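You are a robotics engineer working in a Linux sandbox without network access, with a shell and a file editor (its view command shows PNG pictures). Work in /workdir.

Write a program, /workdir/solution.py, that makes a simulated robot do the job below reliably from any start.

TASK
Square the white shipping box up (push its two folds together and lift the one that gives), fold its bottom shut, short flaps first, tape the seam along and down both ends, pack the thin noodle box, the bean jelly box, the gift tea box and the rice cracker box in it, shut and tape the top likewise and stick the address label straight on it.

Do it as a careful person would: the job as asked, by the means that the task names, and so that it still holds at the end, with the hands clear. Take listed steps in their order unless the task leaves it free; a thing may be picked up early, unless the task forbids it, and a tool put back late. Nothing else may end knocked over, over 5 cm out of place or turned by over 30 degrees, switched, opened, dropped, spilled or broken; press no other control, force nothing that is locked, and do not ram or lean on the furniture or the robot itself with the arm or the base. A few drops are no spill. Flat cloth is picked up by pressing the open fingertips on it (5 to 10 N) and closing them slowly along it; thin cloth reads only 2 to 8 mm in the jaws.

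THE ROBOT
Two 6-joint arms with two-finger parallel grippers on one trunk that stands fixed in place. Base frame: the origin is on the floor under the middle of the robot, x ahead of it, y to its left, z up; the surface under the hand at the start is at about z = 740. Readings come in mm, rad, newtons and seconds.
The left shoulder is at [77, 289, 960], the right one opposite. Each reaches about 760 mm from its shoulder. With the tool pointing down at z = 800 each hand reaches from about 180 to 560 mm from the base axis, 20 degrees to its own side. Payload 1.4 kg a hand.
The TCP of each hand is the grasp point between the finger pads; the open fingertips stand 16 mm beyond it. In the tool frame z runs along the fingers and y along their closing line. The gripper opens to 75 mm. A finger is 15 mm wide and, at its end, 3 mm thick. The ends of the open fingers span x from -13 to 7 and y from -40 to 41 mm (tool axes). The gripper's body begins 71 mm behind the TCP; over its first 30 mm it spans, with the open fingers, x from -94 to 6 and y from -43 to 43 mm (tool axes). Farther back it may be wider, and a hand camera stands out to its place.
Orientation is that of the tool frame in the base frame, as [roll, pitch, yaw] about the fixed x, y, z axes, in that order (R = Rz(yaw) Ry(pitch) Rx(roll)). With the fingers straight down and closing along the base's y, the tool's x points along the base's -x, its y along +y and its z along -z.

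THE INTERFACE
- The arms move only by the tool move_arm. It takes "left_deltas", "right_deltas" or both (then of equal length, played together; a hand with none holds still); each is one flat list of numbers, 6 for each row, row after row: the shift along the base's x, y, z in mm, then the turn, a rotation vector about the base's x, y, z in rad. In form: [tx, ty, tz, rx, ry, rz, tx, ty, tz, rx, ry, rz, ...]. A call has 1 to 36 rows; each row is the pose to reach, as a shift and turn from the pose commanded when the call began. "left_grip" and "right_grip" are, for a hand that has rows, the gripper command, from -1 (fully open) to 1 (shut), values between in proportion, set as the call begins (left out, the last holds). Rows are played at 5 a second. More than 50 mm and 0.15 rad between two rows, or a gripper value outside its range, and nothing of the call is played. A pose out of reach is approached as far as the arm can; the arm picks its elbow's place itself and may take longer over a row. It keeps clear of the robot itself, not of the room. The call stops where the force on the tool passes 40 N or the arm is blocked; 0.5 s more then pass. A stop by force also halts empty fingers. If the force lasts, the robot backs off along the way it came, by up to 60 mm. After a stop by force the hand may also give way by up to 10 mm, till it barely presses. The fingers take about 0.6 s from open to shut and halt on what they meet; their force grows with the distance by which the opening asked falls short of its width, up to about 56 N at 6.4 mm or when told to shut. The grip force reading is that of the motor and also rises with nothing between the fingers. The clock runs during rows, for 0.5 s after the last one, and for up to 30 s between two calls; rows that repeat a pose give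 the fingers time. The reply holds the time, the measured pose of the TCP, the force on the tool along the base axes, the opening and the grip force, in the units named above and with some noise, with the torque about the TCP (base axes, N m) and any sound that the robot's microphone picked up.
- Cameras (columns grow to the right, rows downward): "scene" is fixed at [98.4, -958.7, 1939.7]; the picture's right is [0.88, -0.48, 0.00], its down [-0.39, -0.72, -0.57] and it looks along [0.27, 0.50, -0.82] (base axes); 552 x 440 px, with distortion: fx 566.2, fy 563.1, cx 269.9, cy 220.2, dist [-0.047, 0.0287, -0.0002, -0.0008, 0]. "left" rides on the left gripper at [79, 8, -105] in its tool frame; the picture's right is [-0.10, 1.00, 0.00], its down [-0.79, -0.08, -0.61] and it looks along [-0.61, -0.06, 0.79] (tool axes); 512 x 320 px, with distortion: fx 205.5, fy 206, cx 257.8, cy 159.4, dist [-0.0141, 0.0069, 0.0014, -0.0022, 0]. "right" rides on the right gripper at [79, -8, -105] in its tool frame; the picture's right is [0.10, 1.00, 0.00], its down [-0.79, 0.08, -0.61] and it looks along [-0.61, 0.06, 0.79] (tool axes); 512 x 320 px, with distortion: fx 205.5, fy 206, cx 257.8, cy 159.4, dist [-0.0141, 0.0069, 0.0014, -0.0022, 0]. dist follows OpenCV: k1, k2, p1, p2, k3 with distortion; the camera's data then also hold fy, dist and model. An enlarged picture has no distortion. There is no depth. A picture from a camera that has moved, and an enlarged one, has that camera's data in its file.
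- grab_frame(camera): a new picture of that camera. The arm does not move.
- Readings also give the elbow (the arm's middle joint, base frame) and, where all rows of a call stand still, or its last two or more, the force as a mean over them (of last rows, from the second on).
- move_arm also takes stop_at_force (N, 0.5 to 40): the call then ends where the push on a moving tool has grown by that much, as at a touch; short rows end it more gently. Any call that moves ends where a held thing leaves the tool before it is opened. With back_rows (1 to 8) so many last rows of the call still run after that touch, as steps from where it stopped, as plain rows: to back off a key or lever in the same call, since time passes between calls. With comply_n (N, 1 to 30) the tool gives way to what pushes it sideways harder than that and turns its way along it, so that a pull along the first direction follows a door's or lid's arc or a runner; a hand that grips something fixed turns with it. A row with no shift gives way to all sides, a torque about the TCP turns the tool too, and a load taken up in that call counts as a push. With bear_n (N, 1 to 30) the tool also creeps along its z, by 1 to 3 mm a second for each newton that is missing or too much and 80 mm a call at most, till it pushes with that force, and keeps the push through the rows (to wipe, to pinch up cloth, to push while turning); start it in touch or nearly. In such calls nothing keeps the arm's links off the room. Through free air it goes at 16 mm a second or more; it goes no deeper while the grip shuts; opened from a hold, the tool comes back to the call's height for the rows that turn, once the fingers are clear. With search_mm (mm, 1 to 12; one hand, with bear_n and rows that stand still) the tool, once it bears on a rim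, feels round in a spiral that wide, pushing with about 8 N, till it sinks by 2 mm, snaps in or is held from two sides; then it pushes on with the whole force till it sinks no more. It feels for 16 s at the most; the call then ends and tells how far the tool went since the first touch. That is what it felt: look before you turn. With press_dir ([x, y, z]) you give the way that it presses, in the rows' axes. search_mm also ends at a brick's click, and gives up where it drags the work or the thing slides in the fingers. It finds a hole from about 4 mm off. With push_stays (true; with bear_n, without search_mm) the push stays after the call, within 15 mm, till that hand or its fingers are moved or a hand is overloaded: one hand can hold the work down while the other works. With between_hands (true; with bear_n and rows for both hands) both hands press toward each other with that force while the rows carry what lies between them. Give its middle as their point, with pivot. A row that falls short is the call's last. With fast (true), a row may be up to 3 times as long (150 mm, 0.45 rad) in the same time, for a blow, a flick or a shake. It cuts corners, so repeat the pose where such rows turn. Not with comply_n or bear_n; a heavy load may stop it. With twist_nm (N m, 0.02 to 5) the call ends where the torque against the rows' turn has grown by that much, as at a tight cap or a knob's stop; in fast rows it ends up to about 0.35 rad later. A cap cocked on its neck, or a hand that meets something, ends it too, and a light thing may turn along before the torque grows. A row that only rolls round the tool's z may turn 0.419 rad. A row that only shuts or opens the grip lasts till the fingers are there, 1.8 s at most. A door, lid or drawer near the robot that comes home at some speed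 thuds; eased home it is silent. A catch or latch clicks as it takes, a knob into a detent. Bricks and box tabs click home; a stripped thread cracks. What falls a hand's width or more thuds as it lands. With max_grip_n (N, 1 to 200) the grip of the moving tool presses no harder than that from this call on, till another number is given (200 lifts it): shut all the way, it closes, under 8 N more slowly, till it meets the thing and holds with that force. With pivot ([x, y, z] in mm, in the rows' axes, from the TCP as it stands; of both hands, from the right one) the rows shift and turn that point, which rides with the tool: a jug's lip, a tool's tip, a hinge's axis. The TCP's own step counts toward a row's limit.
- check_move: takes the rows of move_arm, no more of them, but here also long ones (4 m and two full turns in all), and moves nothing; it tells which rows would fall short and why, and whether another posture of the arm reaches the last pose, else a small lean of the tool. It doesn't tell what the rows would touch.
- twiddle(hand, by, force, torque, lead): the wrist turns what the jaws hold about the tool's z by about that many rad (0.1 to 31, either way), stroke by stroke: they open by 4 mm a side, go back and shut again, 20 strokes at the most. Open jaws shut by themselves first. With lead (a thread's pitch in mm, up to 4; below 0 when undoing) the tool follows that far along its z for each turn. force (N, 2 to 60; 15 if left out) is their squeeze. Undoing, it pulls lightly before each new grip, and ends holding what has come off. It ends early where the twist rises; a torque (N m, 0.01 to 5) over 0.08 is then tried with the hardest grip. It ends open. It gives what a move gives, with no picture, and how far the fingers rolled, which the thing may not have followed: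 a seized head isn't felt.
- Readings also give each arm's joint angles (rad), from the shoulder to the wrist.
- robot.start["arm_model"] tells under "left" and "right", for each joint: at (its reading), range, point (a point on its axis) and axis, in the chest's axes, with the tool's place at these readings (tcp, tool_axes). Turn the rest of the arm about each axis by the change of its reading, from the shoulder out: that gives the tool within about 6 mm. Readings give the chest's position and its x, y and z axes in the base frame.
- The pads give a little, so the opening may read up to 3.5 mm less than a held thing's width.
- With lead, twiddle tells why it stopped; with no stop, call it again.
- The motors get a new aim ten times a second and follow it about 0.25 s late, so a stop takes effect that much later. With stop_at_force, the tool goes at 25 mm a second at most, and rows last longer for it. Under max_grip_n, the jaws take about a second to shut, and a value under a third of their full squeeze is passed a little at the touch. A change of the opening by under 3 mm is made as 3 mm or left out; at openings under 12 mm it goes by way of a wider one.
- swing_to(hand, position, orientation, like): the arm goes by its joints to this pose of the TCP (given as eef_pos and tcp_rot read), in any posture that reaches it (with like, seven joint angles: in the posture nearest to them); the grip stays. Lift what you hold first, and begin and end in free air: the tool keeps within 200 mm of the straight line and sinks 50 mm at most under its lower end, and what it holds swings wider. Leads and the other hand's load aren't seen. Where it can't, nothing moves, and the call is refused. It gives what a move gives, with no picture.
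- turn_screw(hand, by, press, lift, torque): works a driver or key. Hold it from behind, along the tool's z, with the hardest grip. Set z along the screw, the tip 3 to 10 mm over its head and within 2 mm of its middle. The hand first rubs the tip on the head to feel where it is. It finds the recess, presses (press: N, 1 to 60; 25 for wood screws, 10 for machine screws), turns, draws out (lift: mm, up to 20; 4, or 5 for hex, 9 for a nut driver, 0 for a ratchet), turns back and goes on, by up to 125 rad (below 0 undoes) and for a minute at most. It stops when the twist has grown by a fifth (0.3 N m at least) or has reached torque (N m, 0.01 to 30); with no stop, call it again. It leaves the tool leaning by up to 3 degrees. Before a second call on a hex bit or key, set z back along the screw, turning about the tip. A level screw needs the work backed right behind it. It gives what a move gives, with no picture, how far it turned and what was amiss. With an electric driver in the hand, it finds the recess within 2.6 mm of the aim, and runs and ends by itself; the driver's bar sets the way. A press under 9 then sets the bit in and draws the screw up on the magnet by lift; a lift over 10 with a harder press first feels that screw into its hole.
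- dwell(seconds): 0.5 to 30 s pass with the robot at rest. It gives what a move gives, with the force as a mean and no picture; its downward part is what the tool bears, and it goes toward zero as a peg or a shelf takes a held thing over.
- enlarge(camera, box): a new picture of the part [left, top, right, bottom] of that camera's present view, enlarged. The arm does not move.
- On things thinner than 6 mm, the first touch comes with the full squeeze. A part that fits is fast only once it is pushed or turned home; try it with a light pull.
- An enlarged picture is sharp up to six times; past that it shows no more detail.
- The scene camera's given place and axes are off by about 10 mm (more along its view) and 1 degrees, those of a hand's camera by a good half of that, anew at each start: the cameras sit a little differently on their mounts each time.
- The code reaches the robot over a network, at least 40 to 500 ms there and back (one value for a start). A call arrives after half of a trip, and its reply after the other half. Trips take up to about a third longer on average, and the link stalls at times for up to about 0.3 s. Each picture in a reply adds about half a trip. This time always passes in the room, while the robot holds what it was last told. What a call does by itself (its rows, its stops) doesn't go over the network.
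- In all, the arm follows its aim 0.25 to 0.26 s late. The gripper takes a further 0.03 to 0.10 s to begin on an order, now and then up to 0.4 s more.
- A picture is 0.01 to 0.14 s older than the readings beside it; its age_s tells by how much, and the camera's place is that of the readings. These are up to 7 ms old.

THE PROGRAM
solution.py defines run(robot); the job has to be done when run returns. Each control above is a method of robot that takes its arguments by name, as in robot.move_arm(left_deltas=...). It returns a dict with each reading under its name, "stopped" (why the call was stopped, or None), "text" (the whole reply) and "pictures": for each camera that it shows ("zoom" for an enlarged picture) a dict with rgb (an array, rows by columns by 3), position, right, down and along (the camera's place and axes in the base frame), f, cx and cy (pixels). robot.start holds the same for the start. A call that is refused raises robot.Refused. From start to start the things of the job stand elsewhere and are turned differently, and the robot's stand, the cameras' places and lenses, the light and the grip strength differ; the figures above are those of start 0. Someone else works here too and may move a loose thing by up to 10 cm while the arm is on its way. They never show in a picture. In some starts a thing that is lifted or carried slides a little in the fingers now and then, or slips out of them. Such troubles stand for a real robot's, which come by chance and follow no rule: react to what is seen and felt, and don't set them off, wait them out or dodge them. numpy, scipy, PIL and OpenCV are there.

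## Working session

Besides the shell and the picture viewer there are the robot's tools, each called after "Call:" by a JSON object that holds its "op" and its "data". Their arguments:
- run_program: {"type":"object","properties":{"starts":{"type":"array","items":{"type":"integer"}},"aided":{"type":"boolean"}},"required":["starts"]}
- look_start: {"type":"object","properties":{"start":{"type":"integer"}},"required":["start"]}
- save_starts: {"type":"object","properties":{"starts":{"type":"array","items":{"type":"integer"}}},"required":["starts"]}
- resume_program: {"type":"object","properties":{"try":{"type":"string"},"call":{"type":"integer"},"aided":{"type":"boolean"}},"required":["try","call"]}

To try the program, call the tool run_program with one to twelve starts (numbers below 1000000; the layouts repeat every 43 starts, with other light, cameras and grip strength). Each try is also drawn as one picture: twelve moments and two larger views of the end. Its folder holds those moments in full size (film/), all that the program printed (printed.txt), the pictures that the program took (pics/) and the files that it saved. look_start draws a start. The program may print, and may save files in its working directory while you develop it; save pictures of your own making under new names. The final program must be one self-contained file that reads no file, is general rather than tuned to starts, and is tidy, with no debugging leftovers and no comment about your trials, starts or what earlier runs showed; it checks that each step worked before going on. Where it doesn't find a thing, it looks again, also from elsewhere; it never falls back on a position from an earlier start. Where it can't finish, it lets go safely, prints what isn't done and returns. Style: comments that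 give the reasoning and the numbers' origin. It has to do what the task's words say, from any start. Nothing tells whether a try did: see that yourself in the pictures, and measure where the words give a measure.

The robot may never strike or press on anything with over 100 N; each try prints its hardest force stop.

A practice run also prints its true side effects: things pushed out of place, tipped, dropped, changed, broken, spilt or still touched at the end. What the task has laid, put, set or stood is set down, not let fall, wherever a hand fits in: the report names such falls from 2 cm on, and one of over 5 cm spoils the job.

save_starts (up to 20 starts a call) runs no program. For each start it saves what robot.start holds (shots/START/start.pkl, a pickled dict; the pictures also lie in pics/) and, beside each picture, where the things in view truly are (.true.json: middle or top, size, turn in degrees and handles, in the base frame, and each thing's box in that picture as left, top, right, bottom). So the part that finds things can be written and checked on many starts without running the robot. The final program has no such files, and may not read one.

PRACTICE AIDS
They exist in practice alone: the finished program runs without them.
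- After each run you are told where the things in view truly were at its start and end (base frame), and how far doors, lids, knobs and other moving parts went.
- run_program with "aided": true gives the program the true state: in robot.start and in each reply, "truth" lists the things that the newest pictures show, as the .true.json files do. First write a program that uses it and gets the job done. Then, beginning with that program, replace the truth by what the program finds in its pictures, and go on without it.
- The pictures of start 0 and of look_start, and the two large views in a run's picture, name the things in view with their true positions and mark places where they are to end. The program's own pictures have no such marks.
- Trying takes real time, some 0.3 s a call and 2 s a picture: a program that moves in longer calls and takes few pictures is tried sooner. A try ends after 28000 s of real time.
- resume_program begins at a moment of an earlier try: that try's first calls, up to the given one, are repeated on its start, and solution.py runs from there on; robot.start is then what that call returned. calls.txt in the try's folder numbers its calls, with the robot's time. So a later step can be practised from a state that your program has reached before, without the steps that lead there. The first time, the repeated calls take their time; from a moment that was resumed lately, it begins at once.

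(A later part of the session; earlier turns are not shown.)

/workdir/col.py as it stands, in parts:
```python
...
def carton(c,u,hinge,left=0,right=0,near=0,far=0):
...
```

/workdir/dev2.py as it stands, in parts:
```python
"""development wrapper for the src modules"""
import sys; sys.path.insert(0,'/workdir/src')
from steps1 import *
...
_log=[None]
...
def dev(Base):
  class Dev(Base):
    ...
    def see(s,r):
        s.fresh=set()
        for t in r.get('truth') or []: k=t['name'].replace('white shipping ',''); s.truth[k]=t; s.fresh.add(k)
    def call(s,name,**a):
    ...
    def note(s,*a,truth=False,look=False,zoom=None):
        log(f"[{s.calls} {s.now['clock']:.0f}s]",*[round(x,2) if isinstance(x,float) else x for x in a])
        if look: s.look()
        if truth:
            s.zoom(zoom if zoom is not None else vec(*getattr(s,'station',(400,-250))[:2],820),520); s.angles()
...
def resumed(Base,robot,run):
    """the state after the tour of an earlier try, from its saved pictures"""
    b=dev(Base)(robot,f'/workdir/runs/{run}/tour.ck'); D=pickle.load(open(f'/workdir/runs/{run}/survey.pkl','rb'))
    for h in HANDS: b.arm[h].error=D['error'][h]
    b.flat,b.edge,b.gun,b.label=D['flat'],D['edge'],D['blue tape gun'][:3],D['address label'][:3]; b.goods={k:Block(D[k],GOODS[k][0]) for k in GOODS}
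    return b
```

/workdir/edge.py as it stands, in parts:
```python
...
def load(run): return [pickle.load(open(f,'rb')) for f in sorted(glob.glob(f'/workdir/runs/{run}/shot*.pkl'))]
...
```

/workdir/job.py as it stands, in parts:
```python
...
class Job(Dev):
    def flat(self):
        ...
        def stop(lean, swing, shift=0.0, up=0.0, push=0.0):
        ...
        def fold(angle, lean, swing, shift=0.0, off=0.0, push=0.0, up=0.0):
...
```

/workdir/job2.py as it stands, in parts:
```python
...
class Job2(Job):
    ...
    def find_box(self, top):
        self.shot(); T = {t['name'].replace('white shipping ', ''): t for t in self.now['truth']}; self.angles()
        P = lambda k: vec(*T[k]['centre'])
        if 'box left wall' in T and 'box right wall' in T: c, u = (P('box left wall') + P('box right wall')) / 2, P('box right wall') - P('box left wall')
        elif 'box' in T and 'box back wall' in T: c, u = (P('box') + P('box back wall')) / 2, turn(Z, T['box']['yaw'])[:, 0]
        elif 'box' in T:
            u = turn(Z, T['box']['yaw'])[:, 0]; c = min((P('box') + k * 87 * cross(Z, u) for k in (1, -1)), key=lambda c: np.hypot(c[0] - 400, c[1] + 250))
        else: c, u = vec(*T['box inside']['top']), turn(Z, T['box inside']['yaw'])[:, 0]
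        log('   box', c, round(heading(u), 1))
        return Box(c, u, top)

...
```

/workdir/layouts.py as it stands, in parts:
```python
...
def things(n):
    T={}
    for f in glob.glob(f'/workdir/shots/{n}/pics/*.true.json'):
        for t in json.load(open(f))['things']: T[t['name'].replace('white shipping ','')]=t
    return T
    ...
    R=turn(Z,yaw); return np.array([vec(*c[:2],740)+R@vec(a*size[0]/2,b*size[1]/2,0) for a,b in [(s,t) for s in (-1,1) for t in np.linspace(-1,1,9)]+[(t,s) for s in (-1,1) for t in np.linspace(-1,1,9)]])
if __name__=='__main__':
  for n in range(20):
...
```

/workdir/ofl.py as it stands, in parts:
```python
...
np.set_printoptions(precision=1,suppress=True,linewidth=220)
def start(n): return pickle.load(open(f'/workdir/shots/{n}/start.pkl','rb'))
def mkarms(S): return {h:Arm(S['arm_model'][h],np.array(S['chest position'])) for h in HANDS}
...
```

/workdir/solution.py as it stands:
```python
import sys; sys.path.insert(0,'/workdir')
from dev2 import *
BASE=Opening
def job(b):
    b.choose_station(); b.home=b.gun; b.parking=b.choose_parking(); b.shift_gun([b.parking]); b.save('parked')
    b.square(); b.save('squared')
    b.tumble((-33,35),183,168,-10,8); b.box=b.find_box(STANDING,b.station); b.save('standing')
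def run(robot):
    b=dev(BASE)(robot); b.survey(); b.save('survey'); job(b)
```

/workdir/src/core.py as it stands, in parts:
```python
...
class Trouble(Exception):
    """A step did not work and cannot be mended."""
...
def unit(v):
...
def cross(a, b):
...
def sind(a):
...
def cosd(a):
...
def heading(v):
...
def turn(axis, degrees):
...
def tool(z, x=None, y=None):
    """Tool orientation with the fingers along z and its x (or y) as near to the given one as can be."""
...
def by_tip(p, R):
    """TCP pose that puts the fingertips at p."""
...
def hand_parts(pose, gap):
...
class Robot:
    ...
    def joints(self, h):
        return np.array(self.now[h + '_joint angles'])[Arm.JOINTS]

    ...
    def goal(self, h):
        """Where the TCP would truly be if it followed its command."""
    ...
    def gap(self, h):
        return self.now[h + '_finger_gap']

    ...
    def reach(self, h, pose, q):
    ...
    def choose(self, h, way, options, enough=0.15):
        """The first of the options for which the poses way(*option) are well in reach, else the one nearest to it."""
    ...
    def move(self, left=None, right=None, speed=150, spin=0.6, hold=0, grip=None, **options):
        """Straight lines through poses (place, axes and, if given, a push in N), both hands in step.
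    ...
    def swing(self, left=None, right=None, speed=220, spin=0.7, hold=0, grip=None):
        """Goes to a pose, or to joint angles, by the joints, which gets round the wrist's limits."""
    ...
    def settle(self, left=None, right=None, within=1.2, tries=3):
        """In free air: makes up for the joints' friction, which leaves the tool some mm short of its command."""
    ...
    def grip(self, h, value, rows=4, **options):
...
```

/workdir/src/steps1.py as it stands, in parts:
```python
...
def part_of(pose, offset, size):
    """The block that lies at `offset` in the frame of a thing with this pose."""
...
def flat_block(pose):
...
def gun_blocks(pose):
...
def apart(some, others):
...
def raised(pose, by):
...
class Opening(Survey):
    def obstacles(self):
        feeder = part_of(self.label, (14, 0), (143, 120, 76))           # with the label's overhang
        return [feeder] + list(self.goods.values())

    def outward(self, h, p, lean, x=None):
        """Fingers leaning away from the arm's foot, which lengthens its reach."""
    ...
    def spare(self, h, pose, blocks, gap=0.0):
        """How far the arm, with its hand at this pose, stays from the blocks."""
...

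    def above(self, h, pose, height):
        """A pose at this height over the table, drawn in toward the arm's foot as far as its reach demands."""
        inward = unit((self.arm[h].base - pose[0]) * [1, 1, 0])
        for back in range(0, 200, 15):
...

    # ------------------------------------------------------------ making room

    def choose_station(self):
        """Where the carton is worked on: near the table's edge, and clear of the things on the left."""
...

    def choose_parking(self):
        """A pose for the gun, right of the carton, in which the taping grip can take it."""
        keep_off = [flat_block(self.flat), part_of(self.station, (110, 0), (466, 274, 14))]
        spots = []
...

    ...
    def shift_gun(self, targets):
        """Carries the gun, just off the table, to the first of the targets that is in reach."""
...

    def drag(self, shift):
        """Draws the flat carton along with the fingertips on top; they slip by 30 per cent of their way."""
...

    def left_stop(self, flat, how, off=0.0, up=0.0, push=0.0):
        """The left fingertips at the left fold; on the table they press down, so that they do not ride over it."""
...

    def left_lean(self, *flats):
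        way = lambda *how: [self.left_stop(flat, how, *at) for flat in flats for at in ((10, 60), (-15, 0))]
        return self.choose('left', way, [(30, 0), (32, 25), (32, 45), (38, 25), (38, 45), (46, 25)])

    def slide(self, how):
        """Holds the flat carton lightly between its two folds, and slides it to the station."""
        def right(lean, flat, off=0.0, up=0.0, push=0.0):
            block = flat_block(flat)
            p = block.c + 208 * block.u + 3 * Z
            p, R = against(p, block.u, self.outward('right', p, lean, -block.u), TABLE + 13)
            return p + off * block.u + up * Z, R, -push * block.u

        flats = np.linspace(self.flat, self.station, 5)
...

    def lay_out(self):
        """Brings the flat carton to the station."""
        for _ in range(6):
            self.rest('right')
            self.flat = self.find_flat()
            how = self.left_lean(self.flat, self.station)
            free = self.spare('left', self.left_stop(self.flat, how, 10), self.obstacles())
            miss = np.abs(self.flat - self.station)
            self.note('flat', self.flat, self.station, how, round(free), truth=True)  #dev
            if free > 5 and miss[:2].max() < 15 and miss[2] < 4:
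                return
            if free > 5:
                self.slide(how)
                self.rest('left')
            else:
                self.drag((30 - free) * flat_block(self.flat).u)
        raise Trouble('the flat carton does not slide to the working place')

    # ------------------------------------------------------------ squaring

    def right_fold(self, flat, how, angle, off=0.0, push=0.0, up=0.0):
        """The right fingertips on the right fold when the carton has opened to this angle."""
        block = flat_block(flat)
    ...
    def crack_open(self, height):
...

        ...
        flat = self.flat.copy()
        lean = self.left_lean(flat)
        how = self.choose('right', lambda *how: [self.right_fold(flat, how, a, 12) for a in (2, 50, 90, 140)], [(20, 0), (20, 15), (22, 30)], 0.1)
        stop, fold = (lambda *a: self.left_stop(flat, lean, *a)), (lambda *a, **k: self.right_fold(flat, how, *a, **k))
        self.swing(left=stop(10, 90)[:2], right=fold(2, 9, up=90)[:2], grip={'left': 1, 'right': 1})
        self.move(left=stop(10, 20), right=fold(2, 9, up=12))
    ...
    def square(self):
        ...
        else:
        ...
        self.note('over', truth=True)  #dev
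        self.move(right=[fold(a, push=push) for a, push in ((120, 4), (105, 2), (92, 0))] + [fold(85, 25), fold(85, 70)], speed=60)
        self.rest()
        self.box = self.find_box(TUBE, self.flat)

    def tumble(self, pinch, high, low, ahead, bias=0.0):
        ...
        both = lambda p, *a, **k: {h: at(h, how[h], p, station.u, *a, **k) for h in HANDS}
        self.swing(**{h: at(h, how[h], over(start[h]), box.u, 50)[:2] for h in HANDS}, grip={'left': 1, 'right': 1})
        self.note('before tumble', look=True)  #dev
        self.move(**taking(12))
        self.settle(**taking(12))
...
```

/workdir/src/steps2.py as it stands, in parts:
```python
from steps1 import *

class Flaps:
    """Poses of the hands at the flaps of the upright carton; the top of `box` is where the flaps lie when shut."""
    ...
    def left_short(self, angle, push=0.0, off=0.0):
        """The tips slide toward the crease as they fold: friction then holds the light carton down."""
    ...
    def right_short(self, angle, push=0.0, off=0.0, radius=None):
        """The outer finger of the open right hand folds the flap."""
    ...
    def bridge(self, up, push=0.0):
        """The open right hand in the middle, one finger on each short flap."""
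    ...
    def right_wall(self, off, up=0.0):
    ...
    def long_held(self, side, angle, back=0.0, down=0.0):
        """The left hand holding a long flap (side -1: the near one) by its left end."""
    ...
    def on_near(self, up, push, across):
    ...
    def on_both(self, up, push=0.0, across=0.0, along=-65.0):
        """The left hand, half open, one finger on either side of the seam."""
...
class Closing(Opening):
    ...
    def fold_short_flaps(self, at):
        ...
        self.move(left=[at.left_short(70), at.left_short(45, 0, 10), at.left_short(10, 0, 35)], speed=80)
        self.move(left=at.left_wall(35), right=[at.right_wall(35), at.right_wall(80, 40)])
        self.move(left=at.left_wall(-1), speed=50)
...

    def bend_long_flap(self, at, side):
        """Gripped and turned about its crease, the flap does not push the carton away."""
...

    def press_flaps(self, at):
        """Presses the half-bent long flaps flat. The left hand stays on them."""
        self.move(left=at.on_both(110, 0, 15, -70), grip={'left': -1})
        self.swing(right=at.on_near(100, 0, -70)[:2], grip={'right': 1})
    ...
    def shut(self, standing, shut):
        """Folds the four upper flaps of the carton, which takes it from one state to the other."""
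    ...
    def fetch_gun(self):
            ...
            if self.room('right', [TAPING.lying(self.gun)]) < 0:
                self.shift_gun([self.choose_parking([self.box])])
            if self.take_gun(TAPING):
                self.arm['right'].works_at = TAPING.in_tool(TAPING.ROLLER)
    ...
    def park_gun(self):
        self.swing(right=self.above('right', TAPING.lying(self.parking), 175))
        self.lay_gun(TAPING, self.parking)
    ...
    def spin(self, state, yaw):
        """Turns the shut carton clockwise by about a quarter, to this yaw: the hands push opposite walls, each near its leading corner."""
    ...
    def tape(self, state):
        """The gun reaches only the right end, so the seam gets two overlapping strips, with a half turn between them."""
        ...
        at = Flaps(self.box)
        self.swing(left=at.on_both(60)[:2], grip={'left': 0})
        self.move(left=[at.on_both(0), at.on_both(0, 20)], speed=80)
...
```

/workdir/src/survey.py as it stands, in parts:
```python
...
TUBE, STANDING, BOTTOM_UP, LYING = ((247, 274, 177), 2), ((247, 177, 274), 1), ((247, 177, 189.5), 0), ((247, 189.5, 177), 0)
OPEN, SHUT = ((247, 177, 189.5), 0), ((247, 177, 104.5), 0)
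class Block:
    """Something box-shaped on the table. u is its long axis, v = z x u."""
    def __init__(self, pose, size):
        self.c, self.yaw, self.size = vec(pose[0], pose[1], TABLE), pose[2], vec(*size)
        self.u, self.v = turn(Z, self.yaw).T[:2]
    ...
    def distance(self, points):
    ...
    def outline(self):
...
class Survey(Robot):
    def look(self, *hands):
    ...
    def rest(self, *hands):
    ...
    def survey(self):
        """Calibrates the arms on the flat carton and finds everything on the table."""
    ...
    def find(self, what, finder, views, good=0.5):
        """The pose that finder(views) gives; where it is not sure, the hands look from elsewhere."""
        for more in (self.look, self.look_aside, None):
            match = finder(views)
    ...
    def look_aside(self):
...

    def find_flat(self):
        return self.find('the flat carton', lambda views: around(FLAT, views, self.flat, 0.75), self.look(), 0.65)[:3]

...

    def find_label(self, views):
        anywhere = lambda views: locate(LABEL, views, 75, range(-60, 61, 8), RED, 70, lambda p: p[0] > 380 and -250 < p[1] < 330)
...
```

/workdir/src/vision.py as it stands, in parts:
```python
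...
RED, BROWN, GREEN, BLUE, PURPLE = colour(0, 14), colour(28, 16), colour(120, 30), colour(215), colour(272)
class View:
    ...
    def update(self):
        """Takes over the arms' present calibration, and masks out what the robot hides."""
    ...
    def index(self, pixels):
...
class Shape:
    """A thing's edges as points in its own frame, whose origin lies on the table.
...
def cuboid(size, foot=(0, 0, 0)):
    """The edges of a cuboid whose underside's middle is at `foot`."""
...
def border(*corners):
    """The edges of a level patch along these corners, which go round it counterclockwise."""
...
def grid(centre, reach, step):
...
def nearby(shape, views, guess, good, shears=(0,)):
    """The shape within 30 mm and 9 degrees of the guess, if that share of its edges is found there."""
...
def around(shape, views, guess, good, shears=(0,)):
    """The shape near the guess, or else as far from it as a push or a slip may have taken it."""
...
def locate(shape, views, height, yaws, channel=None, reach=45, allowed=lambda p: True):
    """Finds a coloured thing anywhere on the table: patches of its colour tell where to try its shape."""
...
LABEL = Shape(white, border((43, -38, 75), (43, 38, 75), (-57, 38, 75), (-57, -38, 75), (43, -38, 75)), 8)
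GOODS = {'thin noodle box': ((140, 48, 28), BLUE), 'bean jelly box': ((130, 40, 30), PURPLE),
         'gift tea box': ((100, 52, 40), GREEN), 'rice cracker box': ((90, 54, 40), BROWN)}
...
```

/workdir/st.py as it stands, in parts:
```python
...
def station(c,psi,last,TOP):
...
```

```bash
cd /workdir && cat > src/steps3.py <<'E'
from steps2 import *


def holding(item, hold, up=0.0, roll=0.0):
    """The hand's pose at an item, `up` mm higher and rolled about the item's length.

    hold: which way along the item the hand faces, its lean along and its tilt across it, and the tips' offset."""
    way, lean, tilt, offset = hold
    ahead, (_, width, height) = way * item.u, item.size
    tips = max(height - 20, 8 + (width / 2 + 4) * abs(sind(tilt))) * Z + offset * ahead
    rolled = turn(item.u, roll)
    return by_tip(item.c + (up + width / 2 * abs(sind(roll))) * Z + rolled @ tips,
                  rolled @ turn(item.u, tilt) @ tool(sind(lean) * ahead - cosd(lean) * Z, -ahead))


def pinching(tip, ahead, slant, pitch):
    """The fingers one over the other on a label that runs `ahead`, coming in at a slant and pitched down."""
    along = turn(Z, slant) @ ahead
    return by_tip(tip, turn(cross(Z, ahead), pitch) @ tool(along, cross(Z, along)))


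# The label's red band, in the frame of the label as it lies on the shut carton.
BAND = Shape(RED, border(*[(x, y, SHUT[0][2]) for x, y in ((57, -38), (57, 38), (43, 38), (43, -38), (57, -38))]), 5)


class Job(Closing):
    # ------------------------------------------------------------ packing

    def fits(self, h, item, hold, others):
        """Whether the hand reaches the item in this way without touching anything."""
        pose, gap = holding(item, hold), item.size[1] + 16
        if np.hypot(*(pose[0] + pose[1] @ WRIST - self.arm[h].base)[:2]) > 540:         # the arm at full stretch
            return False
        parts = hand_parts(pose, gap)
        hand, body = np.vstack(parts), np.vstack(parts[2:])
        if min([(block.distance(hand[:, :3]) - hand[:, 3]).min() for block in others]
               + [(np.minimum(item.distance(body[:, :3]), body[:, 2] - TABLE) - body[:, 3]).min()]) < 4:
            return False
        return self.room(h, [pose, holding(item, hold, 55)]) > 0.06 and self.spare(h, pose, others, gap) > 3

    def hold_for(self, h, item, others):
        """The plainest hold in which this hand can take the item, or None. The right hand has to hold it square, to fit into the carton."""
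        out = unit((item.c - self.arm[h].base) * [1, 1, 0])
        holds = [(way, lean * away, tilt * np.sign(item.v @ out), offset * away) for way in (1, -1) for away in [np.sign(way * item.u @ out)]
                 for lean in ((0, 12, 24, 34, 44) if h == 'left' else (0,)) for tilt in ((0, 7, 14) if h == 'left' else (0,)) for offset in (0, -12)]
        effort = lambda hold: np.abs(hold[1:]) @ [1, 2.5, 2] - 10 * hold[0] * item.u @ out
        return next((hold for hold in sorted(holds, key=effort) if self.fits(h, item, hold, others)), None)

    def relay_for(self, item, hold, others):
        """A free place where the left hand can set the item down and the right hand can take it, or None."""
        middle = self.station[:2] + [-20, 250]
        spots = [(x, y, yaw) for x, y in grid(middle, 170, 20) for yaw in range(-150, 91, 15)]
        for x, y, yaw in sorted(spots, key=lambda s: np.hypot(*(s[:2] - middle)) + abs(s[2]) / 2):
            spot = Block((x, y, yaw + 90 * (hold[0] - 1)), item.size)
            rim = spot.outline()
            if rim[:, 0].min() > self.edge + 10 and min(block.distance(rim).min() for block in others) > 20:
                if self.fits('left', spot, hold, others) and self.hold_for('right', spot, others):
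                    return spot
        return None

    def around_item(self, name):
        return self.obstacles(name) + [self.box]

    def next_move(self):
        """The item to deal with next, in the listed order as far as the hands can get at them, and how."""
        for name, item in self.goods.items():
            others = self.around_item(name)
            hold = self.hold_for('right', item, others)
            if hold:
                return self.put_in, name, hold
            hold = self.hold_for('left', item, others)
            spot = hold and self.relay_for(item, hold, others)
            if spot:
                return self.hand_on, name, hold, spot
        return self.draw_near, max(self.goods, key=lambda name: apart([self.goods[name]], self.around_item(name)))

    def still_there(self, h, name):
        """Looks at the item from the approaching hand. Returns False if it has to be planned for anew."""
        before = self.goods[name]
        self.goods[name] = item = self.find_item(name, self.look(h), before.pose)
        return np.linalg.norm(item.c - before.c) < 8 and abs(item.yaw - before.yaw) < 6

    def take(self, h, name, hold):
        at = lambda up: holding(self.goods[name], hold, up)
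        width = self.goods[name].size[1]
        self.swing(**{h: self.above(h, at(0), 245)}, grip={h: 1 - (width + 18) / 37.5})
        self.move(**{h: at(65)}, hold=1)
        if not self.still_there(h, name):
            return False
        self.move(**{h: at(40)})
        self.settle(**{h: at(40)})
        self.move(**{h: at(0)}, speed=60)
        self.settle(**{h: at(0)}, within=2, tries=1)
        self.grip(h, 1, 8, max_grip_n=14)                               # enough for 100 g, and it leaves no dent
        self.note('gripped', name, self.gap(h), width)  #dev
        if abs(self.gap(h) - width + 1) > 5:
            self.grip(h, 1 - (width + 18) / 37.5)
            self.move(**{h: at(65)}, speed=70)
            return False
        self.move(**{h: at(55)}, speed=70)
        return True

    def put(self, h, item, hold, floor=0.0, roll=0.0):
        at = lambda up: holding(item, hold, floor + up, roll)
        self.move(**{h: at(25)}, speed=100)
        self.settle(**{h: at(25)})
        self.move(**{h: at(1)}, speed=40)
        self.grip(h, 1 - (item.size[1] + 9) / 37.5, max_grip_n=200)
        self.move(**{h: at(45)}, speed=70)

    def hand_on(self, name, hold, spot):
        """The left hand, which does not reach the carton, sets the item down for the right one."""
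        if self.take('left', name, hold):
            self.move(left=self.above('left', self.goal('left'), 130))
            self.swing(left=self.above('left', holding(spot, hold), 130))
            self.put('left', spot, hold)
            self.goods[name] = spot
        self.move(left=self.above('left', self.goal('left'), 245))
        self.rest('left')

    def draw_near(self, name):
        """Draws an item that no hand can grip toward the left arm."""
        item = self.goods[name]
        self.drag('left', item.at(0), 50 * unit((self.arm['left'].base - item.c) * [1, 1, 0]), 1)
        self.rest('left')
        self.check_goods(self.look_aside())

    def put_in(self, name, hold):
        """Two stacks, lengthwise and side by side; the hand leans 10 degrees toward the middle to clear the flaps."""
        if self.take('right', name, hold):
            item, box = self.goods[name], self.box
            side = min(self.stacks, key=self.stacks.get)
            yaw = box.yaw + 180 * (item.u @ box.u < 0)
            there = lambda across: Block((*box.at(0, side * across)[:2], yaw), item.size)
            roll = 10 * side * np.sign(there(0).u @ box.u)
            over, entering = holding(there(0), hold, box.size[2] + 16), holding(there(20), hold, 120, roll / 2)
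            self.move(right=self.above('right', self.goal('right'), over[0][2] - TABLE))
            self.swing(right=over)
            self.settle(right=over)
            self.move(right=entering, speed=100)
            self.put('right', there(35), hold, self.stacks[side], roll)
            self.move(right=[entering, over], speed=120)
            self.stacks[side] += item.size[2]
            del self.goods[name]
            self.note('packed', name, look='right', truth=True)  #dev
        else:
            self.move(right=self.above('right', self.goal('right'), 245))
        self.rest('right')

    def pack(self):
        self.stacks = {1: 7.0, -1: 7.0}                                 # two layers of card
        self.check_goods(self.look_aside())
        for _ in range(24):
            step, *how = self.next_move()
            self.note(step.__name__, *[getattr(x, 'pose', x) for x in how])  #dev
            step(*how)
            if not self.goods:
                return
        raise Trouble('the hands do not get at the ' + ' and the '.join(self.goods))

    # ------------------------------------------------------------ the label

    def on_feeder(self, back, slant, up=0.0):
        """The left hand at the label's overhanging end, its tips `back` mm from the label's middle."""
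        ahead = turn(Z, self.label[2]) @ X
        return pinching(vec(*self.label[:2], TABLE + 75 + up + (back - 42) / 5) - back * ahead, ahead, slant, 15)

    def stick_label(self):
        """As the instruction card shows it: on top, along the seam and beside it."""
        self.spin(SHUT, 0)                                              # the seam now points where the left hand can lay the label
        box = self.box
        laying = lambda slant, along, up: pinching(box.at(along, 42, up), box.u, slant, 25)

        def ease(slant):
            taking = [self.on_feeder(95, slant, 60), self.on_feeder(75, slant), self.on_feeder(42, slant)]
            room = min(self.room('left', taking), self.room('left', [laying(slant, -22, 72), laying(slant, -41, 12)]))
            return min(room / 0.15, min(self.spare('left', pose, [box], 30) for pose in taking) / 15, 1) - abs(slant + 30) / 200

        for _ in range(3):
            before, slant = self.label, max(range(-60, 1, 5), key=ease)
            self.swing(left=self.on_feeder(110, slant, 75), hold=1, grip={'left': 0.2})
            self.label = self.find_label(self.look('left'), self.label)
            if np.abs(self.label - before).max() < 10:
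                break
        self.note('label', self.label, slant, ease(slant))  #dev
        for back, speed in ((75, 150), (42, 40)):
            self.move(left=self.on_feeder(back, slant), speed=speed)
            self.settle(left=self.on_feeder(back, slant))
        self.grip('left', 1, 8, max_grip_n=20)
        self.move(left=self.on_feeder(52, slant, 12), speed=20)
        self.move(left=self.on_feeder(100, slant, 60), speed=30)
        self.note('label off', look='left', truth=True)  #dev
        self.swing(left=laying(slant, -22, 72))
        self.settle(left=laying(slant, -22, 72))
        # The far end droops and lands first; the hand then draws back as it sinks, so that the label lies down taut.
        self.move(left=[laying(slant, *w) for w in ((-22, 58), (-32, 40), (-38, 25), (-41, 12))], speed=30)
        dab = lambda along, up, push=0: (*by_tip(box.at(along, 42, up), tool(0.2 * box.u - Z, -box.u)), -push * Z)
        dabs = lambda *places: [dab(along, *w) for along in places for w in ((13,), (0, 6), (0, 6), (13,))]
        self.swing(right=dab(45, 70)[:2], grip={'right': -0.3})
        self.move(right=dabs(45, 15, 5)[:-1], speed=60)
        self.grip('left', 0.75, max_grip_n=200)
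        p, R = self.goal('left')
        self.move(left=(p - 45 * R[:, 2] + 5 * Z, R), speed=25)
        self.move(left=(p - 80 * R[:, 2] + 60 * Z, R))
        self.rest('left')
        self.move(right=[dab(5, 13)] + dabs(-20, -47) + [dab(-47, 60)], speed=60)
        self.rest()
        box = self.find_box(SHUT)
        band = self.find('the label on the carton', lambda views: around(BAND, views, (*box.at(0, 42)[:2], box.yaw), 0.5), self.look())
        self.note('band', band[:3], box.pose, truth=True)  #dev
        if abs(band[2] - box.yaw) > 10:
            print('The label is not straight.')

    def return_gun(self):
        """Lays the gun where it was, or as near to that as the arm reaches."""
        inward = unit(self.arm['right'].base[:2] - self.home[:2])
        self.shift_gun([self.home + [*(nearer * inward), -turned] for nearer, turned in ((0, 0), (10, 8), (20, 12), (28, 18))])
        self.rest()

    def steps(self):
        return [('finding the things', self.survey), ('making room', self.make_room), ('squaring the box', self.square),
                ('standing it up', self.stand_up), ('folding the bottom shut', lambda: self.shut(STANDING, BOTTOM_UP)),
                ('taping the bottom', lambda: self.tape(BOTTOM_UP)), ('turning the box over', self.turn_over), ('packing', self.pack),
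                ('folding the top shut', lambda: self.shut(OPEN, SHUT)), ('taping the top', lambda: self.tape(SHUT)),
                ('sticking the label on', self.stick_label), ('putting the tape gun back', self.return_gun)]
E
python3 - <<'E'
import re
def sub(f,a,b,n=1):
    s=open(f).read(); assert a in s,(f,a); open(f,'w').write(s.replace(a,b) if n==0 else s.replace(a,b,n))
f='/workdir/src/survey.py'
sub(f,"        self.c, self.yaw, self.size = vec(pose[0], pose[1], TABLE), pose[2], vec(*size)","        self.pose, self.c, self.yaw, self.size = vec(*pose[:3]), vec(pose[0], pose[1], TABLE), pose[2], vec(*size)")
s=open(f).read(); i=s.index("    def find_label")
s=s[:i]+'''    def find_label(self, views, near=None):
        anywhere = lambda views: locate(LABEL, views, 75, range(-60, 61, 8), RED, 70, lambda p: p[0] > 380 and -250 < p[1] < 330)
        return self.find('the label', lambda views: (near is not None and nearby(LABEL, views, near, 0.55)) or anywhere(views), views)[:3]

    def match_item(self, name, views, near=None):
        size, channel = GOODS[name]
        shape = Shape(channel, cuboid(size), 8)
        return ((near is not None and nearby(shape, views, near, 0.55))
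                or locate(shape, views, size[2] / 2, range(0, 180, 12), allowed=lambda p: p[0] > self.edge and p[1] > -330))

    def find_item(self, name, views, near=None):
        return Block(self.find('the ' + name, lambda views: self.match_item(name, views, near), views), GOODS[name][0])

    def check_goods(self, views):
        """Follows the goods that these views show; someone may have moved one."""
        for name, item in self.goods.items():
            match = self.match_item(name, views, item.pose)
            self.note('   check', name, item.pose, match and (match.pose[:3], match.hits, match.seen))  #dev
            if match and match.hits >= 20 and match.share >= 0.55:
                self.goods[name] = Block(match.pose, item.size)

    def find_box(self, state, guess=None, held=False):
        """held: the left hand is holding the flaps down, so neither hand may go and look from elsewhere."""
        size, leans = state
        guess = self.box.pose if guess is None else guess
        shape = Shape(white, cuboid(size), 14, sided=False, leans=leans or 1)
        finder = lambda views: around(shape, views, guess, 0.6, (-12, 0, 12) if leans else (0,))
        self.note('box', state, truth=True)  #dev
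        if held:
            match = nearby(shape, self.look('right'), guess, 0.5)
            self.note('   held', match and (match.pose[:4], match.hits, match.seen))  #dev
            pose = match.pose if match else np.r_[guess, 0]
        else:
            pose = self.find('the carton', finder, self.look(), 0.4)
        self.box, self.shear = Block(pose, size), pose[3]
        return self.box
'''
open(f,'w').write(s)
f='/workdir/src/steps1.py'
sub(f,"""    def obstacles(self):
        feeder = part_of(self.label, (14, 0), (143, 120, 76))           # with the label's overhang
        return [feeder] + list(self.goods.values())""","""    def obstacles(self, but=None):
        feeder = part_of(self.label, (14, 0), (143, 120, 76))           # with the label's overhang
        return [feeder] + [item for name, item in self.goods.items() if name != but]""")
s=open(f).read(); i=s.index("    def drag("); j=s.index("    def left_stop")
s=s[:i]+'''    def drag(self, h, start, shift, grip):
        """Draws a thing along with the fingertips on its top; they slip by 30 per cent of their way."""
        end = start + 1.4 * shift + 6 * unit(shift)
        at = lambda p, lean, push=0 * Z: (*by_tip(p, self.outward(h, start, lean)), push)
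        lean, = self.choose(h, lambda lean: [at(start + 50 * Z, lean), at(start, lean), at(end, lean)], [(a,) for a in range(0, 57, 8)], 0.1)
        push = 2 * unit(shift) - 5 * Z
        self.swing(**{h: self.above(h, at(start, lean), 150)}, grip={h: grip})
        self.move(**{h: at(start + 30 * Z, lean)})
        self.move(**{h: [at(start + 8 * Z, lean), at(start - 2 * Z, lean, -5 * Z), at(start - 2 * Z, lean, push), at(end - 2 * Z, lean, push),
                         at(end, lean), at(end + 60 * Z, lean)]}, speed=70)

'''+s[j:]
s=s.replace("self.drag((30 - free) * flat_block(self.flat).u)","block = flat_block(self.flat)\n                self.drag('right', block.at(-20), (30 - free) * block.u, -1)")
s=s.replace("self.box = self.find_box(TUBE, self.flat)","self.find_box(TUBE, self.flat)")
s=s.replace("self.swing(left=stop(10, 90)[:2], right=fold(2, 9, up=90)[:2], grip","self.swing(left=self.above('left', stop(10), 110), right=self.above('right', fold(2, 9), 110), grip")
s=s.replace("+ [fold(85, 25), fold(85, 70)], speed=60)","+ [fold(88, 20), self.above('right', fold(88, 20), 250)], speed=60)")
s=s.replace("""        self.note('before tumble', look=True)  #dev
""","")
open(f,'w').write(s)
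f='/workdir/dev2.py'
sub(f,'from steps1 import *','from steps3 import *')
sub(f,"        if look: s.look()","        if look: s.look(look)")
E
cat > dry2.py <<'E'
"""dry run with perfectly following arms on the truth of the saved starts; finders return what was expected"""
import sys,os,traceback,json,glob; sys.path.insert(0,'/workdir'); os.chdir('/tmp')
from dev2 import *
import dev2
dev2._log[0]=sys.stdout
def things(n):
    T={}
    for f in glob.glob(f'/workdir/shots/{n}/pics/*.true.json'):
        for t in json.load(open(f))['things']: T[t['name'].replace('white shipping ','')]=t
    return T
GUNS={0:(460,-657,2),4:(537,-591,20),7:(519,-696,27),9:(531,-660,-3),11:(445,-567,-1),14:(526,-670,1)}
EDGES={0:252,4:291,7:270,9:258,11:153,14:300}
class R0:
    def __init__(s,n): s.start=pickle.load(open(f'/workdir/shots/{n}/start.pkl','rb'))
def make(n,verbose=False):
    b=dev(Job)(R0(n)); seen={}; b.tight=seen; b.time=0; T=things(n); C=type(b)
    if 'box' in T: b.flat=vec(*T['box']['centre'][:2],T['box']['yaw'])
    else:
        k=[k for k in ('box back wall','box left wall','box right wall') if k in T][0]; t=T[k]; u=unit(cross(Z,vec(*t['axis'])*[1,1,0])); u*=-np.sign(u[1])
        b.flat=vec(*(vec(*t['centre'])-{'box back wall':170,'box left wall':-35,'box right wall':205}[k]*u)[:2],heading(u))
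    b.goods={k:Block((*T[k]['centre'][:2],T[k]['yaw']),GOODS[k][0]) for k in GOODS}; t=T['address label']; b.label=vec(*t['centre'][:2],t['yaw']+90)
    low=min(x.outline()[:,0].min() for x in b.obstacles()+[flat_block(b.flat)])
    b.edge=EDGES.get(n,min(low-25,300)); b.gun=vec(*GUNS.get(n,(*(flat_block(b.flat).at(0)[:2]*[0,1]+[b.edge+240,-360]),10)))
    def play(s,tracks,grip=None,**o):
        s.time+=max(len(t) for t in tracks.values())/5+0.9
        st=[f for f in traceback.extract_stack() if 'steps' in f.filename or 'survey' in f.filename]; w=f'{st[-1].name}:{st[-1].lineno}'; names=[f.name for f in st]
        for h,t in tracks.items():
            s.aim[h],s.push[h]=t[-1]; q=np.zeros(7); q[Arm.JOINTS]=t[-1][0]; s.now[h+'_joint angles']=q
            if grip and h in grip: s.now[h+'_finger_gap']=max(37.5*(1-grip[h]),0 if not o else 21 if 'take_gun' in names else s.goods[s.current].size[1] if 'take' in names else 3)
            r=s.arm[h].range; Q=np.array([x[0] for x in t]); room=np.minimum(Q-r[:,0],r[:,1]-Q).min(0)
            def rec(k,d): seen[f'{w} {h[0]} {k}']=min(seen.get(f'{w} {h[0]} {k}',99),round(float(d),2 if k[0]=='j' else None))
            if room.min()<0.02: rec('j%d'%(room.argmin()+1),room.min())
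            if not s.collide: continue
            O={k.split()[1]:v for k,v in s.goods.items() if not(k==s.current and {'take','put','hand_on','put_in','draw_near'}&set(names))}
            if 'stick_label' not in names: O['feeder']=s.obstacles()[0]
            if not any('gun' in k for k in names) and not s.arm['right'].load[0]: O.update({f'gun{i}':x for i,x in enumerate(gun_blocks(s.gun))})
            if hasattr(s,'box') and ('rest' in names and not {'press_flaps','bend_long_flap','stroke'}&set(names) or {'look_aside','hand_on','draw_near','take','take_gun','lay_gun'}&set(names)) and 'tumble' not in names: O['box']=s.box
            for q in Q[::2]:
                parts=s.arm[h].parts(q,s.gap(h)); B=np.vstack(parts[:7])
                for k,o_ in O.items():
                    d=(o_.distance(B[:,:3])-B[:,3]).min()
                    if d<3: rec(k,d)
                P=np.vstack(parts[2:7]); d=(P[:,2]-P[:,3]).min()-TABLE
                if d<6: rec('table',d)
                d=(np.maximum.reduce([B[:,0]-175,B[:,2]-890,np.abs(B[:,1])-485])-B[:,3]).min()
                if d<3: rec('plate',d)
                o2='left' if h=='right' else 'right'
                if len(tracks)==1 or q is Q[-1]:
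                    A=np.vstack(s.arm[o2].parts(s.aim[o2],s.gap(o2)))[::3]; B=B[::3]; d=(np.linalg.norm(A[:,None,:3]-B[:,:3],axis=2)-A[:,3:]-B[:,3]).min()
                    if d<8: rec('arm',d)
    C.play=play; C.look=lambda s,*a:[]; C.save=lambda *a:None; b.current=None; b.collide=True
    C.note=lambda s,*a,**k:verbose and print('  ',*a)
    C.find_gun=lambda s,v,near=None:near; C.find_label=C.find_gun; C.find_item=lambda s,n,v,near:s.goods[n]; C.check_goods=lambda *a:None
    C.find_flat=lambda s,*a:s.flat; C.find=lambda s,*a:s.box.pose
    def fb(s,state,guess=None,held=False): s.box=Block(s.box.pose if guess is None else guess,state[0]); s.shear=0; return s.box
    C.find_box=fb
    d0,s0,n0=C.drag,C.slide,C.next_move
    def drag(s,h,p,sh,g):
        d0(s,h,p,sh,g)
        if h=='right': s.flat=s.flat+[sh[0],sh[1],0]
        else: i=s.goods[s.current]; s.goods[s.current]=Block(i.pose+[sh[0],sh[1],0],i.size)
    def slide(s,how): s0(s,how); s.flat=s.station.copy()
    def nm(s): r=n0(s); s.current=r[1]; s.plan+=r[0].__name__[0]+r[1].split()[1][0]+' '; return r
    b.plan=''; C.drag,C.slide,C.next_move=drag,slide,nm; b.rest(); b.time=0
    return b
def go(b,which=None):
    for k,(name,step) in enumerate(b.steps()):
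        if k and (which is None or k in which):
            try: step()
            except Trouble as e: return f'{name}: {e} '+' '.join(f'{f.name}:{f.lineno}' for f in traceback.extract_tb(e.__traceback__) if 'steps' in f.filename)
    return 'ok'
if __name__=='__main__':
    for n in [int(a) for a in sys.argv[1:] if a!='v'] or range(20):
        b=make(n,'v' in sys.argv); t=time.time(); r=go(b)
        print(n,r,round(b.time),b.station,getattr(b,'parking',''),b.plan,'; '.join(f'{k} {v}' for k,v in b.tight.items()),f'({time.time()-t:.0f}s)',flush=True)
E
cat > /tmp/map.py <<'E'
import sys; sys.path.insert(0,'/workdir')
from dry2 import *
for x in [int(a) for a in sys.argv[1:]]:
  for y in (-200,-240,-280,-310):
    b=make(0); b.collide=False; b.station=vec(x,y,-90); b.flat=b.station.copy(); b.edge=x-130; b.parking=b.gun=vec(400,-680,20); b.label=vec(600,y+300,0); b.goods={}
    out=[]
    for k,st in ((2,None),(3,TUBE),(4,STANDING),(5,BOTTOM_UP),(6,BOTTOM_UP),(8,OPEN),(9,SHUT),(10,SHUT)):
        b.rest(); b.arm['right'].load=(0,0*Z)
        if st: b.find_box(st,b.station)
        r=go(b,[k])
        if r!='ok': out.append(r[r.index(')')+1:] if ')' in r else r)
    print(x,y,out,'; '.join(f'{k} {v}' for k,v in b.tight.items()),flush=True)
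E
(python3 /tmp/map.py 360 400 > /tmp/m1.txt 2>&1 &) ; python3 /tmp/map.py 430 455 > /tmp/m2.txt 2>&1; sleep 5; cat /tmp/m1.txt /tmp/m2.txt
```

```text
Traceback (most recent call last):
  File "/tmp/map.py", line 10, in <module>
    r=go(b,[k])
  File "/workdir/dry2.py", line 67, in go
    for k,(name,step) in enumerate(b.steps()):
                                   ~~~~~~~^^
  File "/workdir/src/steps3.py", line 221, in steps
    return [('finding the things', self.survey), ('making room', self.make_room), ('squaring the box', self.square),
                                                                 ^^^^^^^^^^^^^^
AttributeError: 'Dev' object has no attribute 'make_room'
Traceback (most recent call last):
  File "/tmp/map.py", line 10, in <module>
    r=go(b,[k])
  File "/workdir/dry2.py", line 67, in go
    for k,(name,step) in enumerate(b.steps()):
                                   ~~~~~~~^^
  File "/workdir/src/steps3.py", line 221, in steps
    return [('finding the things', self.survey), ('making room', self.make_room), ('squaring the box', self.square),
                                                                 ^^^^^^^^^^^^^^
AttributeError: 'Dev' object has no attribute 'make_room'
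```

```bash
cd /workdir && python3 - <<'E'
f='/workdir/src/steps1.py'
s=open(f).read()
s=s.replace("""    def drag(self""","""    def make_room(self):
        self.home = self.gun
        self.choose_station()
        self.parking = self.choose_parking(flat_block(self.flat))
        self.shift_gun([self.parking])

    def drag(self""",1)
s=s.replace("def choose_parking(self):","def choose_parking(self, carton):").replace("keep_off = [flat_block(self.flat), part_of","keep_off = [carton, part_of")
open(f,'w').write(s)
f='/workdir/src/steps2.py'
s=open(f).read()
s=s.replace("self.choose_parking([self.box])","self.parking")
open(f,'w').write(s)
E
(python3 /tmp/map.py 360 400 > /tmp/m1.txt 2>&1 &) ; python3 /tmp/map.py 430 455 > /tmp/m2.txt 2>&1; sleep 5; cat /tmp/m1.txt /tmp/m2.txt
```

```text
360 -200 [' <lambda>:222 shut:107 fold_short_flaps:61'] square:294 r j4 0.0; bend_long_flap:87 l j4 0.0
360 -240 [' <lambda>:222 shut:107 fold_short_flaps:61'] square:294 r j4 0.0
360 -280 [' <lambda>:222 shut:107 fold_short_flaps:61'] 
360 -310 [' <lambda>:222 shut:107 fold_short_flaps:61', ' <lambda>:224 shut:107 fold_short_flaps:61'] 
400 -200 [' <lambda>:222 shut:107 fold_short_flaps:61'] 
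400 -240 [' <lambda>:222 shut:107 fold_short_flaps:61'] 
400 -280 [' <lambda>:222 shut:107 fold_short_flaps:61'] 
400 -310 [' <lambda>:222 shut:107 fold_short_flaps:61', ' <lambda>:223 tape:188', ' <lambda>:224 shut:107 fold_short_flaps:61'] 
430 -200 [' <lambda>:222 shut:107 fold_short_flaps:61'] 
430 -240 [' <lambda>:222 shut:107 fold_short_flaps:61'] 
430 -280 [' <lambda>:222 shut:107 fold_short_flaps:61', ' <lambda>:223 tape:188'] 
430 -310 [' square:282 crack_open:251', ' <lambda>:222 shut:107 fold_short_flaps:61', ' <lambda>:223 tape:177 stroke:145', ' <lambda>:224 shut:107 fold_short_flaps:61'] 
455 -200 [' <lambda>:222 shut:107 fold_short_flaps:61'] 
455 -240 [' <lambda>:222 shut:107 fold_short_flaps:61'] 
455 -280 [' square:282 crack_open:251', ' <lambda>:222 shut:107 fold_short_flaps:61', ' <lambda>:223 tape:177 stroke:145', ' <lambda>:224 shut:107 fold_short_flaps:61'] 
455 -310 [' square:282 crack_open:251', ' <lambda>:222 shut:107 fold_short_flaps:61', ' <lambda>:223 tape:177 stroke:145', ' turn_over:201 tumble:328', ' <lambda>:224 shut:107 fold_short_flaps:61', ' <lambda>:224 tape:187'] 
```

```bash
cd /workdir && sed -n '61p;145p;188p' src/steps2.py; sed -n '251p;328p' src/steps1.py; grep -n "swing\|stop_right" runs/048_start0/solution.py | head; cat > /tmp/q.py <<'E'
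import sys; sys.path.insert(0,'/workdir')
from dry2 import *
b=make(0)
for st in ((400,-240),(400,-280),(430,-260),(400,-310),(440,-280)):
  at=Flaps(Block((*st,-90),BOTTOM_UP[0]))
  print(st,np.array([100*b.room(h,[p]) for h,p in (('left',at.left_short(0,0,70)),('left',at.left_short(0,0,30)),('left',at.left_short(96)),('right',at.right_wall(70,110)),('right',at.right_wall(60,60)),('right',at.right_wall(50,30)),('right',at.right_wall(80,40)),('right',at.right_short(0,0,110,105)),('right',at.bridge(120)),('right',at.on_near(100,0,-70)),('left',at.on_both(110,0,15,-70)),('left',at.on_both(60)),('left',at.on_both(0)),('left',at.long_held(1,75)),('left',at.long_held(1,0)))]))
E
python3 /tmp/q.py
```

```text
        self.swing(left=at.left_short(0, 0, 70)[:2], right=at.right_wall(70, 110), grip={'left': 1, 'right': 1})
        self.move(left=[at.on_both(0), at.on_both(50), at.on_both(60, along=-220)])
        self.move(left=[at.on_both(0), at.on_both(0, 20)], speed=80)
        self.move(left=stop(10, 20), right=fold(2, 9, up=12))
        self.move(**both(over(end), 50))
7:def RB(lean,out,swing): return turn(Z,-swing)@turn(u,out)@tool(-sind(lean)*u-cosd(lean)*Z,Z)
27:    b.swing(left=sl(0,0,30)[:2],right=backr(40)); b.move(right=backr(-1),speed=50)
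30:    b.swing(right=sr(0,0,110,105)[:2],grip={'right':-1}); b.move(right=sr(0,0,30,105)); b.move(right=sr(5,0,25))
37:    b.move(right=[bridge(0,0),bridge(120,0)],speed=100); b.swing(right=(vec(330,-560,1000),tool(-Z+0.3*unit(vec(1,-1,0)),-X+Y)))
(400, -240) [ 82.6  88.7 100.1 -13.7   9.   22.9   9.9  26.5  34.4  31.1  60.4  92.7  92.7  40.4  55.6]
(400, -280) [ 88.7  94.2 104.5 -29.2  -4.3  10.1  -4.3  22.8  35.2  22.8  -5.8  74.3  96.6  47.5  61.7]
(430, -260) [ 82.6  88.1  98.7 -23.9   1.3  15.9   1.2  21.8  34.1  31.9 -11.9  62.3  91.6  49.8  55.7]
(400, -310) [ 92.8  98.  107.4 -34.7 -16.2  -0.7 -17.6  19.1  35.3  16.9 -18.3  20.2  79.2  53.4  66. ]
(440, -280) [ 84.4  89.6  99.7 -30.1  -7.7   7.8  -9.   17.7  33.8  28.9 -21.7  -3.6  69.8  55.6  57.6]
```

```bash
cd /workdir && python3 - <<'E'
def sub(f,a,b):
    s=open(f).read(); assert a in s,(f,a); open(f,'w').write(s.replace(a,b))
def cut(f,a,b,new):
    s=open(f).read(); i=s.index(a); j=s.index(b,i); open(f,'w').write(s[:i]+new+s[j:])
f='/workdir/src/steps1.py'
cut(f,"    def above(","    def choose_parking",'''    def in_reach(self, h, pose):
        """A pose in free air, drawn in toward the arm's foot as far as its reach demands."""
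        inward = unit((self.arm[h].base - pose[0]) * [1, 1, 0])
        for back in range(0, 200, 10):
            if self.room(h, [(pose[0] + back * inward, pose[1])]) > 0.1:
                break
        return pose[0] + back * inward, pose[1]

    def above(self, h, pose, height):
        return self.in_reach(h, raised(pose, TABLE + height - pose[0][2]))

    # ------------------------------------------------------------ making room

    def choose_station(self):
        """Where the carton is worked on: near the table's edge, clear of the things on the left, and in the left arm's reach."""
        def merit(station):
            things = self.obstacles()
            turning = min(block.distance(vec(*station[:2], TABLE)) for block in things) - 152       # half the carton's diagonal
            spare = min(apart([flat_block(station)], things) - 5, turning - 10, self.left_lean(station)[1])
            return min(spare, 20) - abs(station[1] + 235) / 8 - station[0] / 8

        nearest = np.clip(self.edge + 115, 385, 450)
        stations = [vec(x, y, -90) for x in (nearest, nearest + 20) for y in range(-295, -210, 10)]
        self.station = max((s for s in stations if np.linalg.norm(s[:2] - self.arm['left'].base[:2]) < 685), key=merit)

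''')
cut(f,"    def left_lean(","    def slide(",'''    def left_lean(self, *flats):
        """The lean and swing in which the left hand best gets at the left fold, and how far it then stays from other things."""
        options = []
        for how in ((30, 0), (32, 25), (32, 45), (38, 0), (38, 25), (38, 45), (46, 25)):
            room = self.room('left', [self.left_stop(flat, how, *at) for flat in flats for at in ((10, 25), (-15, 0))])
            spare = min(self.spare('left', self.left_stop(flat, how, 10), self.obstacles()) for flat in flats)
            options.append((min(room, 0.12) * 200 + min(spare, 12), how, spare))
            if room > 0.12 and spare > 12:
                break
        return max(options, key=lambda option: option[0])[1:]

''')
cut(f,"    def lay_out(","    # ------------------------------------------------------------ squaring",'''    def lay_out(self):
        """Brings the flat carton to the station."""
        for _ in range(7):
            self.rest()
            views = self.look()
            self.flat = self.find_flat(views)
            self.check_goods(views)
            self.choose_station()
            how, spare = self.left_lean(self.flat, self.station)
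            miss = np.abs(self.flat - self.station)
            self.note('flat', self.flat, self.station, how, round(spare), truth=True)  #dev
            if spare > 3 and miss[:2].max() < 13 and miss[2] < 4:
                return
            if spare > 3:
                self.slide(how)
            else:                                                       # there is no room for the left fingers yet
                block = flat_block(self.flat)
                way = np.r_[self.station[:2] - self.flat[:2], 0]
                self.drag('right', block.at(-20), np.clip(way / 2, -30, 30) + (12 - spare) * block.u, -1)
        raise Trouble('the flat carton does not slide to the working place')

''')
sub(f,"lean = self.left_lean(flat)","lean = self.left_lean(flat)[0]")
sub(f,"self.move(**both(over(end), 50))","self.move(**{h: self.in_reach(h, pose) for h, pose in both(over(end), 50).items()})")
sub(f,"self.swing(**{h: at(h, how[h], over(start[h]), box.u, 50)[:2] for h in HANDS}","self.swing(**{h: self.in_reach(h, at(h, how[h], over(start[h]), box.u, 50)) for h in HANDS}")
f='/workdir/src/survey.py'
sub(f,"def find_flat(self):","def find_flat(self, views):"); sub(f,"0.75), self.look(), 0.65)","0.75), views, 0.65)")
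f='/workdir/src/steps2.py'
sub(f,"right=at.right_wall(70, 110), grip","right=self.in_reach('right', at.right_wall(60, 50)), grip")
sub(f,"at.right_wall(80, 40)])","self.in_reach('right', at.right_wall(70, 30))])")
sub(f,"self.move(left=at.on_both(110, 0, 15, -70), grip","self.move(left=self.in_reach('left', at.on_both(105, 0, 15, -70)), grip")
sub(f,"at.on_both(50), at.on_both(60, along=-220)]","at.on_both(35), at.on_both(50, along=-220)]")
sub(f,"self.swing(left=at.on_both(60)[:2]","self.swing(left=self.in_reach('left', at.on_both(55))")
f='/workdir/dry2.py'
sub(f,"if hasattr(s,'box') and ('rest' in names and not {'press_flaps','bend_long_flap','stroke'}&set(names) or {'look_aside','hand_on','draw_near','take','take_gun','lay_gun'}&set(names)) and 'tumble' not in names: O['box']=s.box",
 "if hasattr(s,'box') and (sys._getframe(1).f_code.co_name=='swing' or {'hand_on','draw_near','take','take_gun','lay_gun'}&set(names)) and not(names[-1]=='rest' and {'spin','tumble'}&set(names)): O['box']=s.box")
sub(f,"            if room.min()<0.02","            if names[-1]=='rest': w=f'{st[-2].name}:{st[-2].lineno}r'\n            if room.min()<0.02")
E
(python3 dry2.py 0 1 2 3 4 5 6 7 8 9 > /tmp/m1.txt 2>&1 &) ; timeout 570 python3 dry2.py 10 11 12 13 14 15 16 17 18 19 > /tmp/m2.txt 2>&1; cat /tmp/m1.txt /tmp/m2.txt | cut -c1-600
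```

```text
Traceback (most recent call last):
  File "/workdir/dry2.py", line 75, in <module>
    b=make(n,'v' in sys.argv); t=time.time(); r=go(b)
  File "/workdir/dry2.py", line 65, in make
    b.plan=''; C.drag,C.slide,C.next_move=drag,slide,nm; b.rest(); b.time=0
                                                         ~~~~~~^^
  File "/workdir/src/survey.py", line 54, in rest
    self.swing(**{h: np.radians(WATCH[h]) for h in hands}, hold=1, grip={h: 1 for h in hands})
    ~~~~~~~~~~^^^^^^^^^^^^^^^^^^^^^^^^^^^^^^^^^^^^^^^^^^^^^^^^^^^^^^^^^^^^^^^^^^^^^^^^^^^^^^^^
  File "/workdir/src/core.py", line 346, in swing
    self.play(tracks, grip)
    ~~~~~~~~~^^^^^^^^^^^^^^
  File "/workdir/dry2.py", line 32, in play
    if names[-1]=='rest': w=f'{st[-2].name}:{st[-2].lineno}r'
                               ~~^^^^
IndexError: list index out of range
Traceback (most recent call last):
  File "/workdir/dry2.py", line 75, in <module>
    b=make(n,'v' in sys.argv); t=time.time(); r=go(b)
  File "/workdir/dry2.py", line 65, in make
    b.plan=''; C.drag,C.slide,C.next_move=drag,slide,nm; b.rest(); b.time=0
                                                         ~~~~~~^^
  File "/workdir/src/survey.py", line 54, in rest
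    self.swing(**{h: np.radians(WATCH[h]) for h in hands}, hold=1, grip={h: 1 for h in hands})
    ~~~~~~~~~~^^^^^^^^^^^^^^^^^^^^^^^^^^^^^^^^^^^^^^^^^^^^^^^^^^^^^^^^^^^^^^^^^^^^^^^^^^^^^^^^
  File "/workdir/src/core.py", line 346, in swing
    self.play(tracks, grip)
    ~~~~~~~~~^^^^^^^^^^^^^^
  File "/workdir/dry2.py", line 32, in play
    if names[-1]=='rest': w=f'{st[-2].name}:{st[-2].lineno}r'
                               ~~^^^^
IndexError: list index out of range
```

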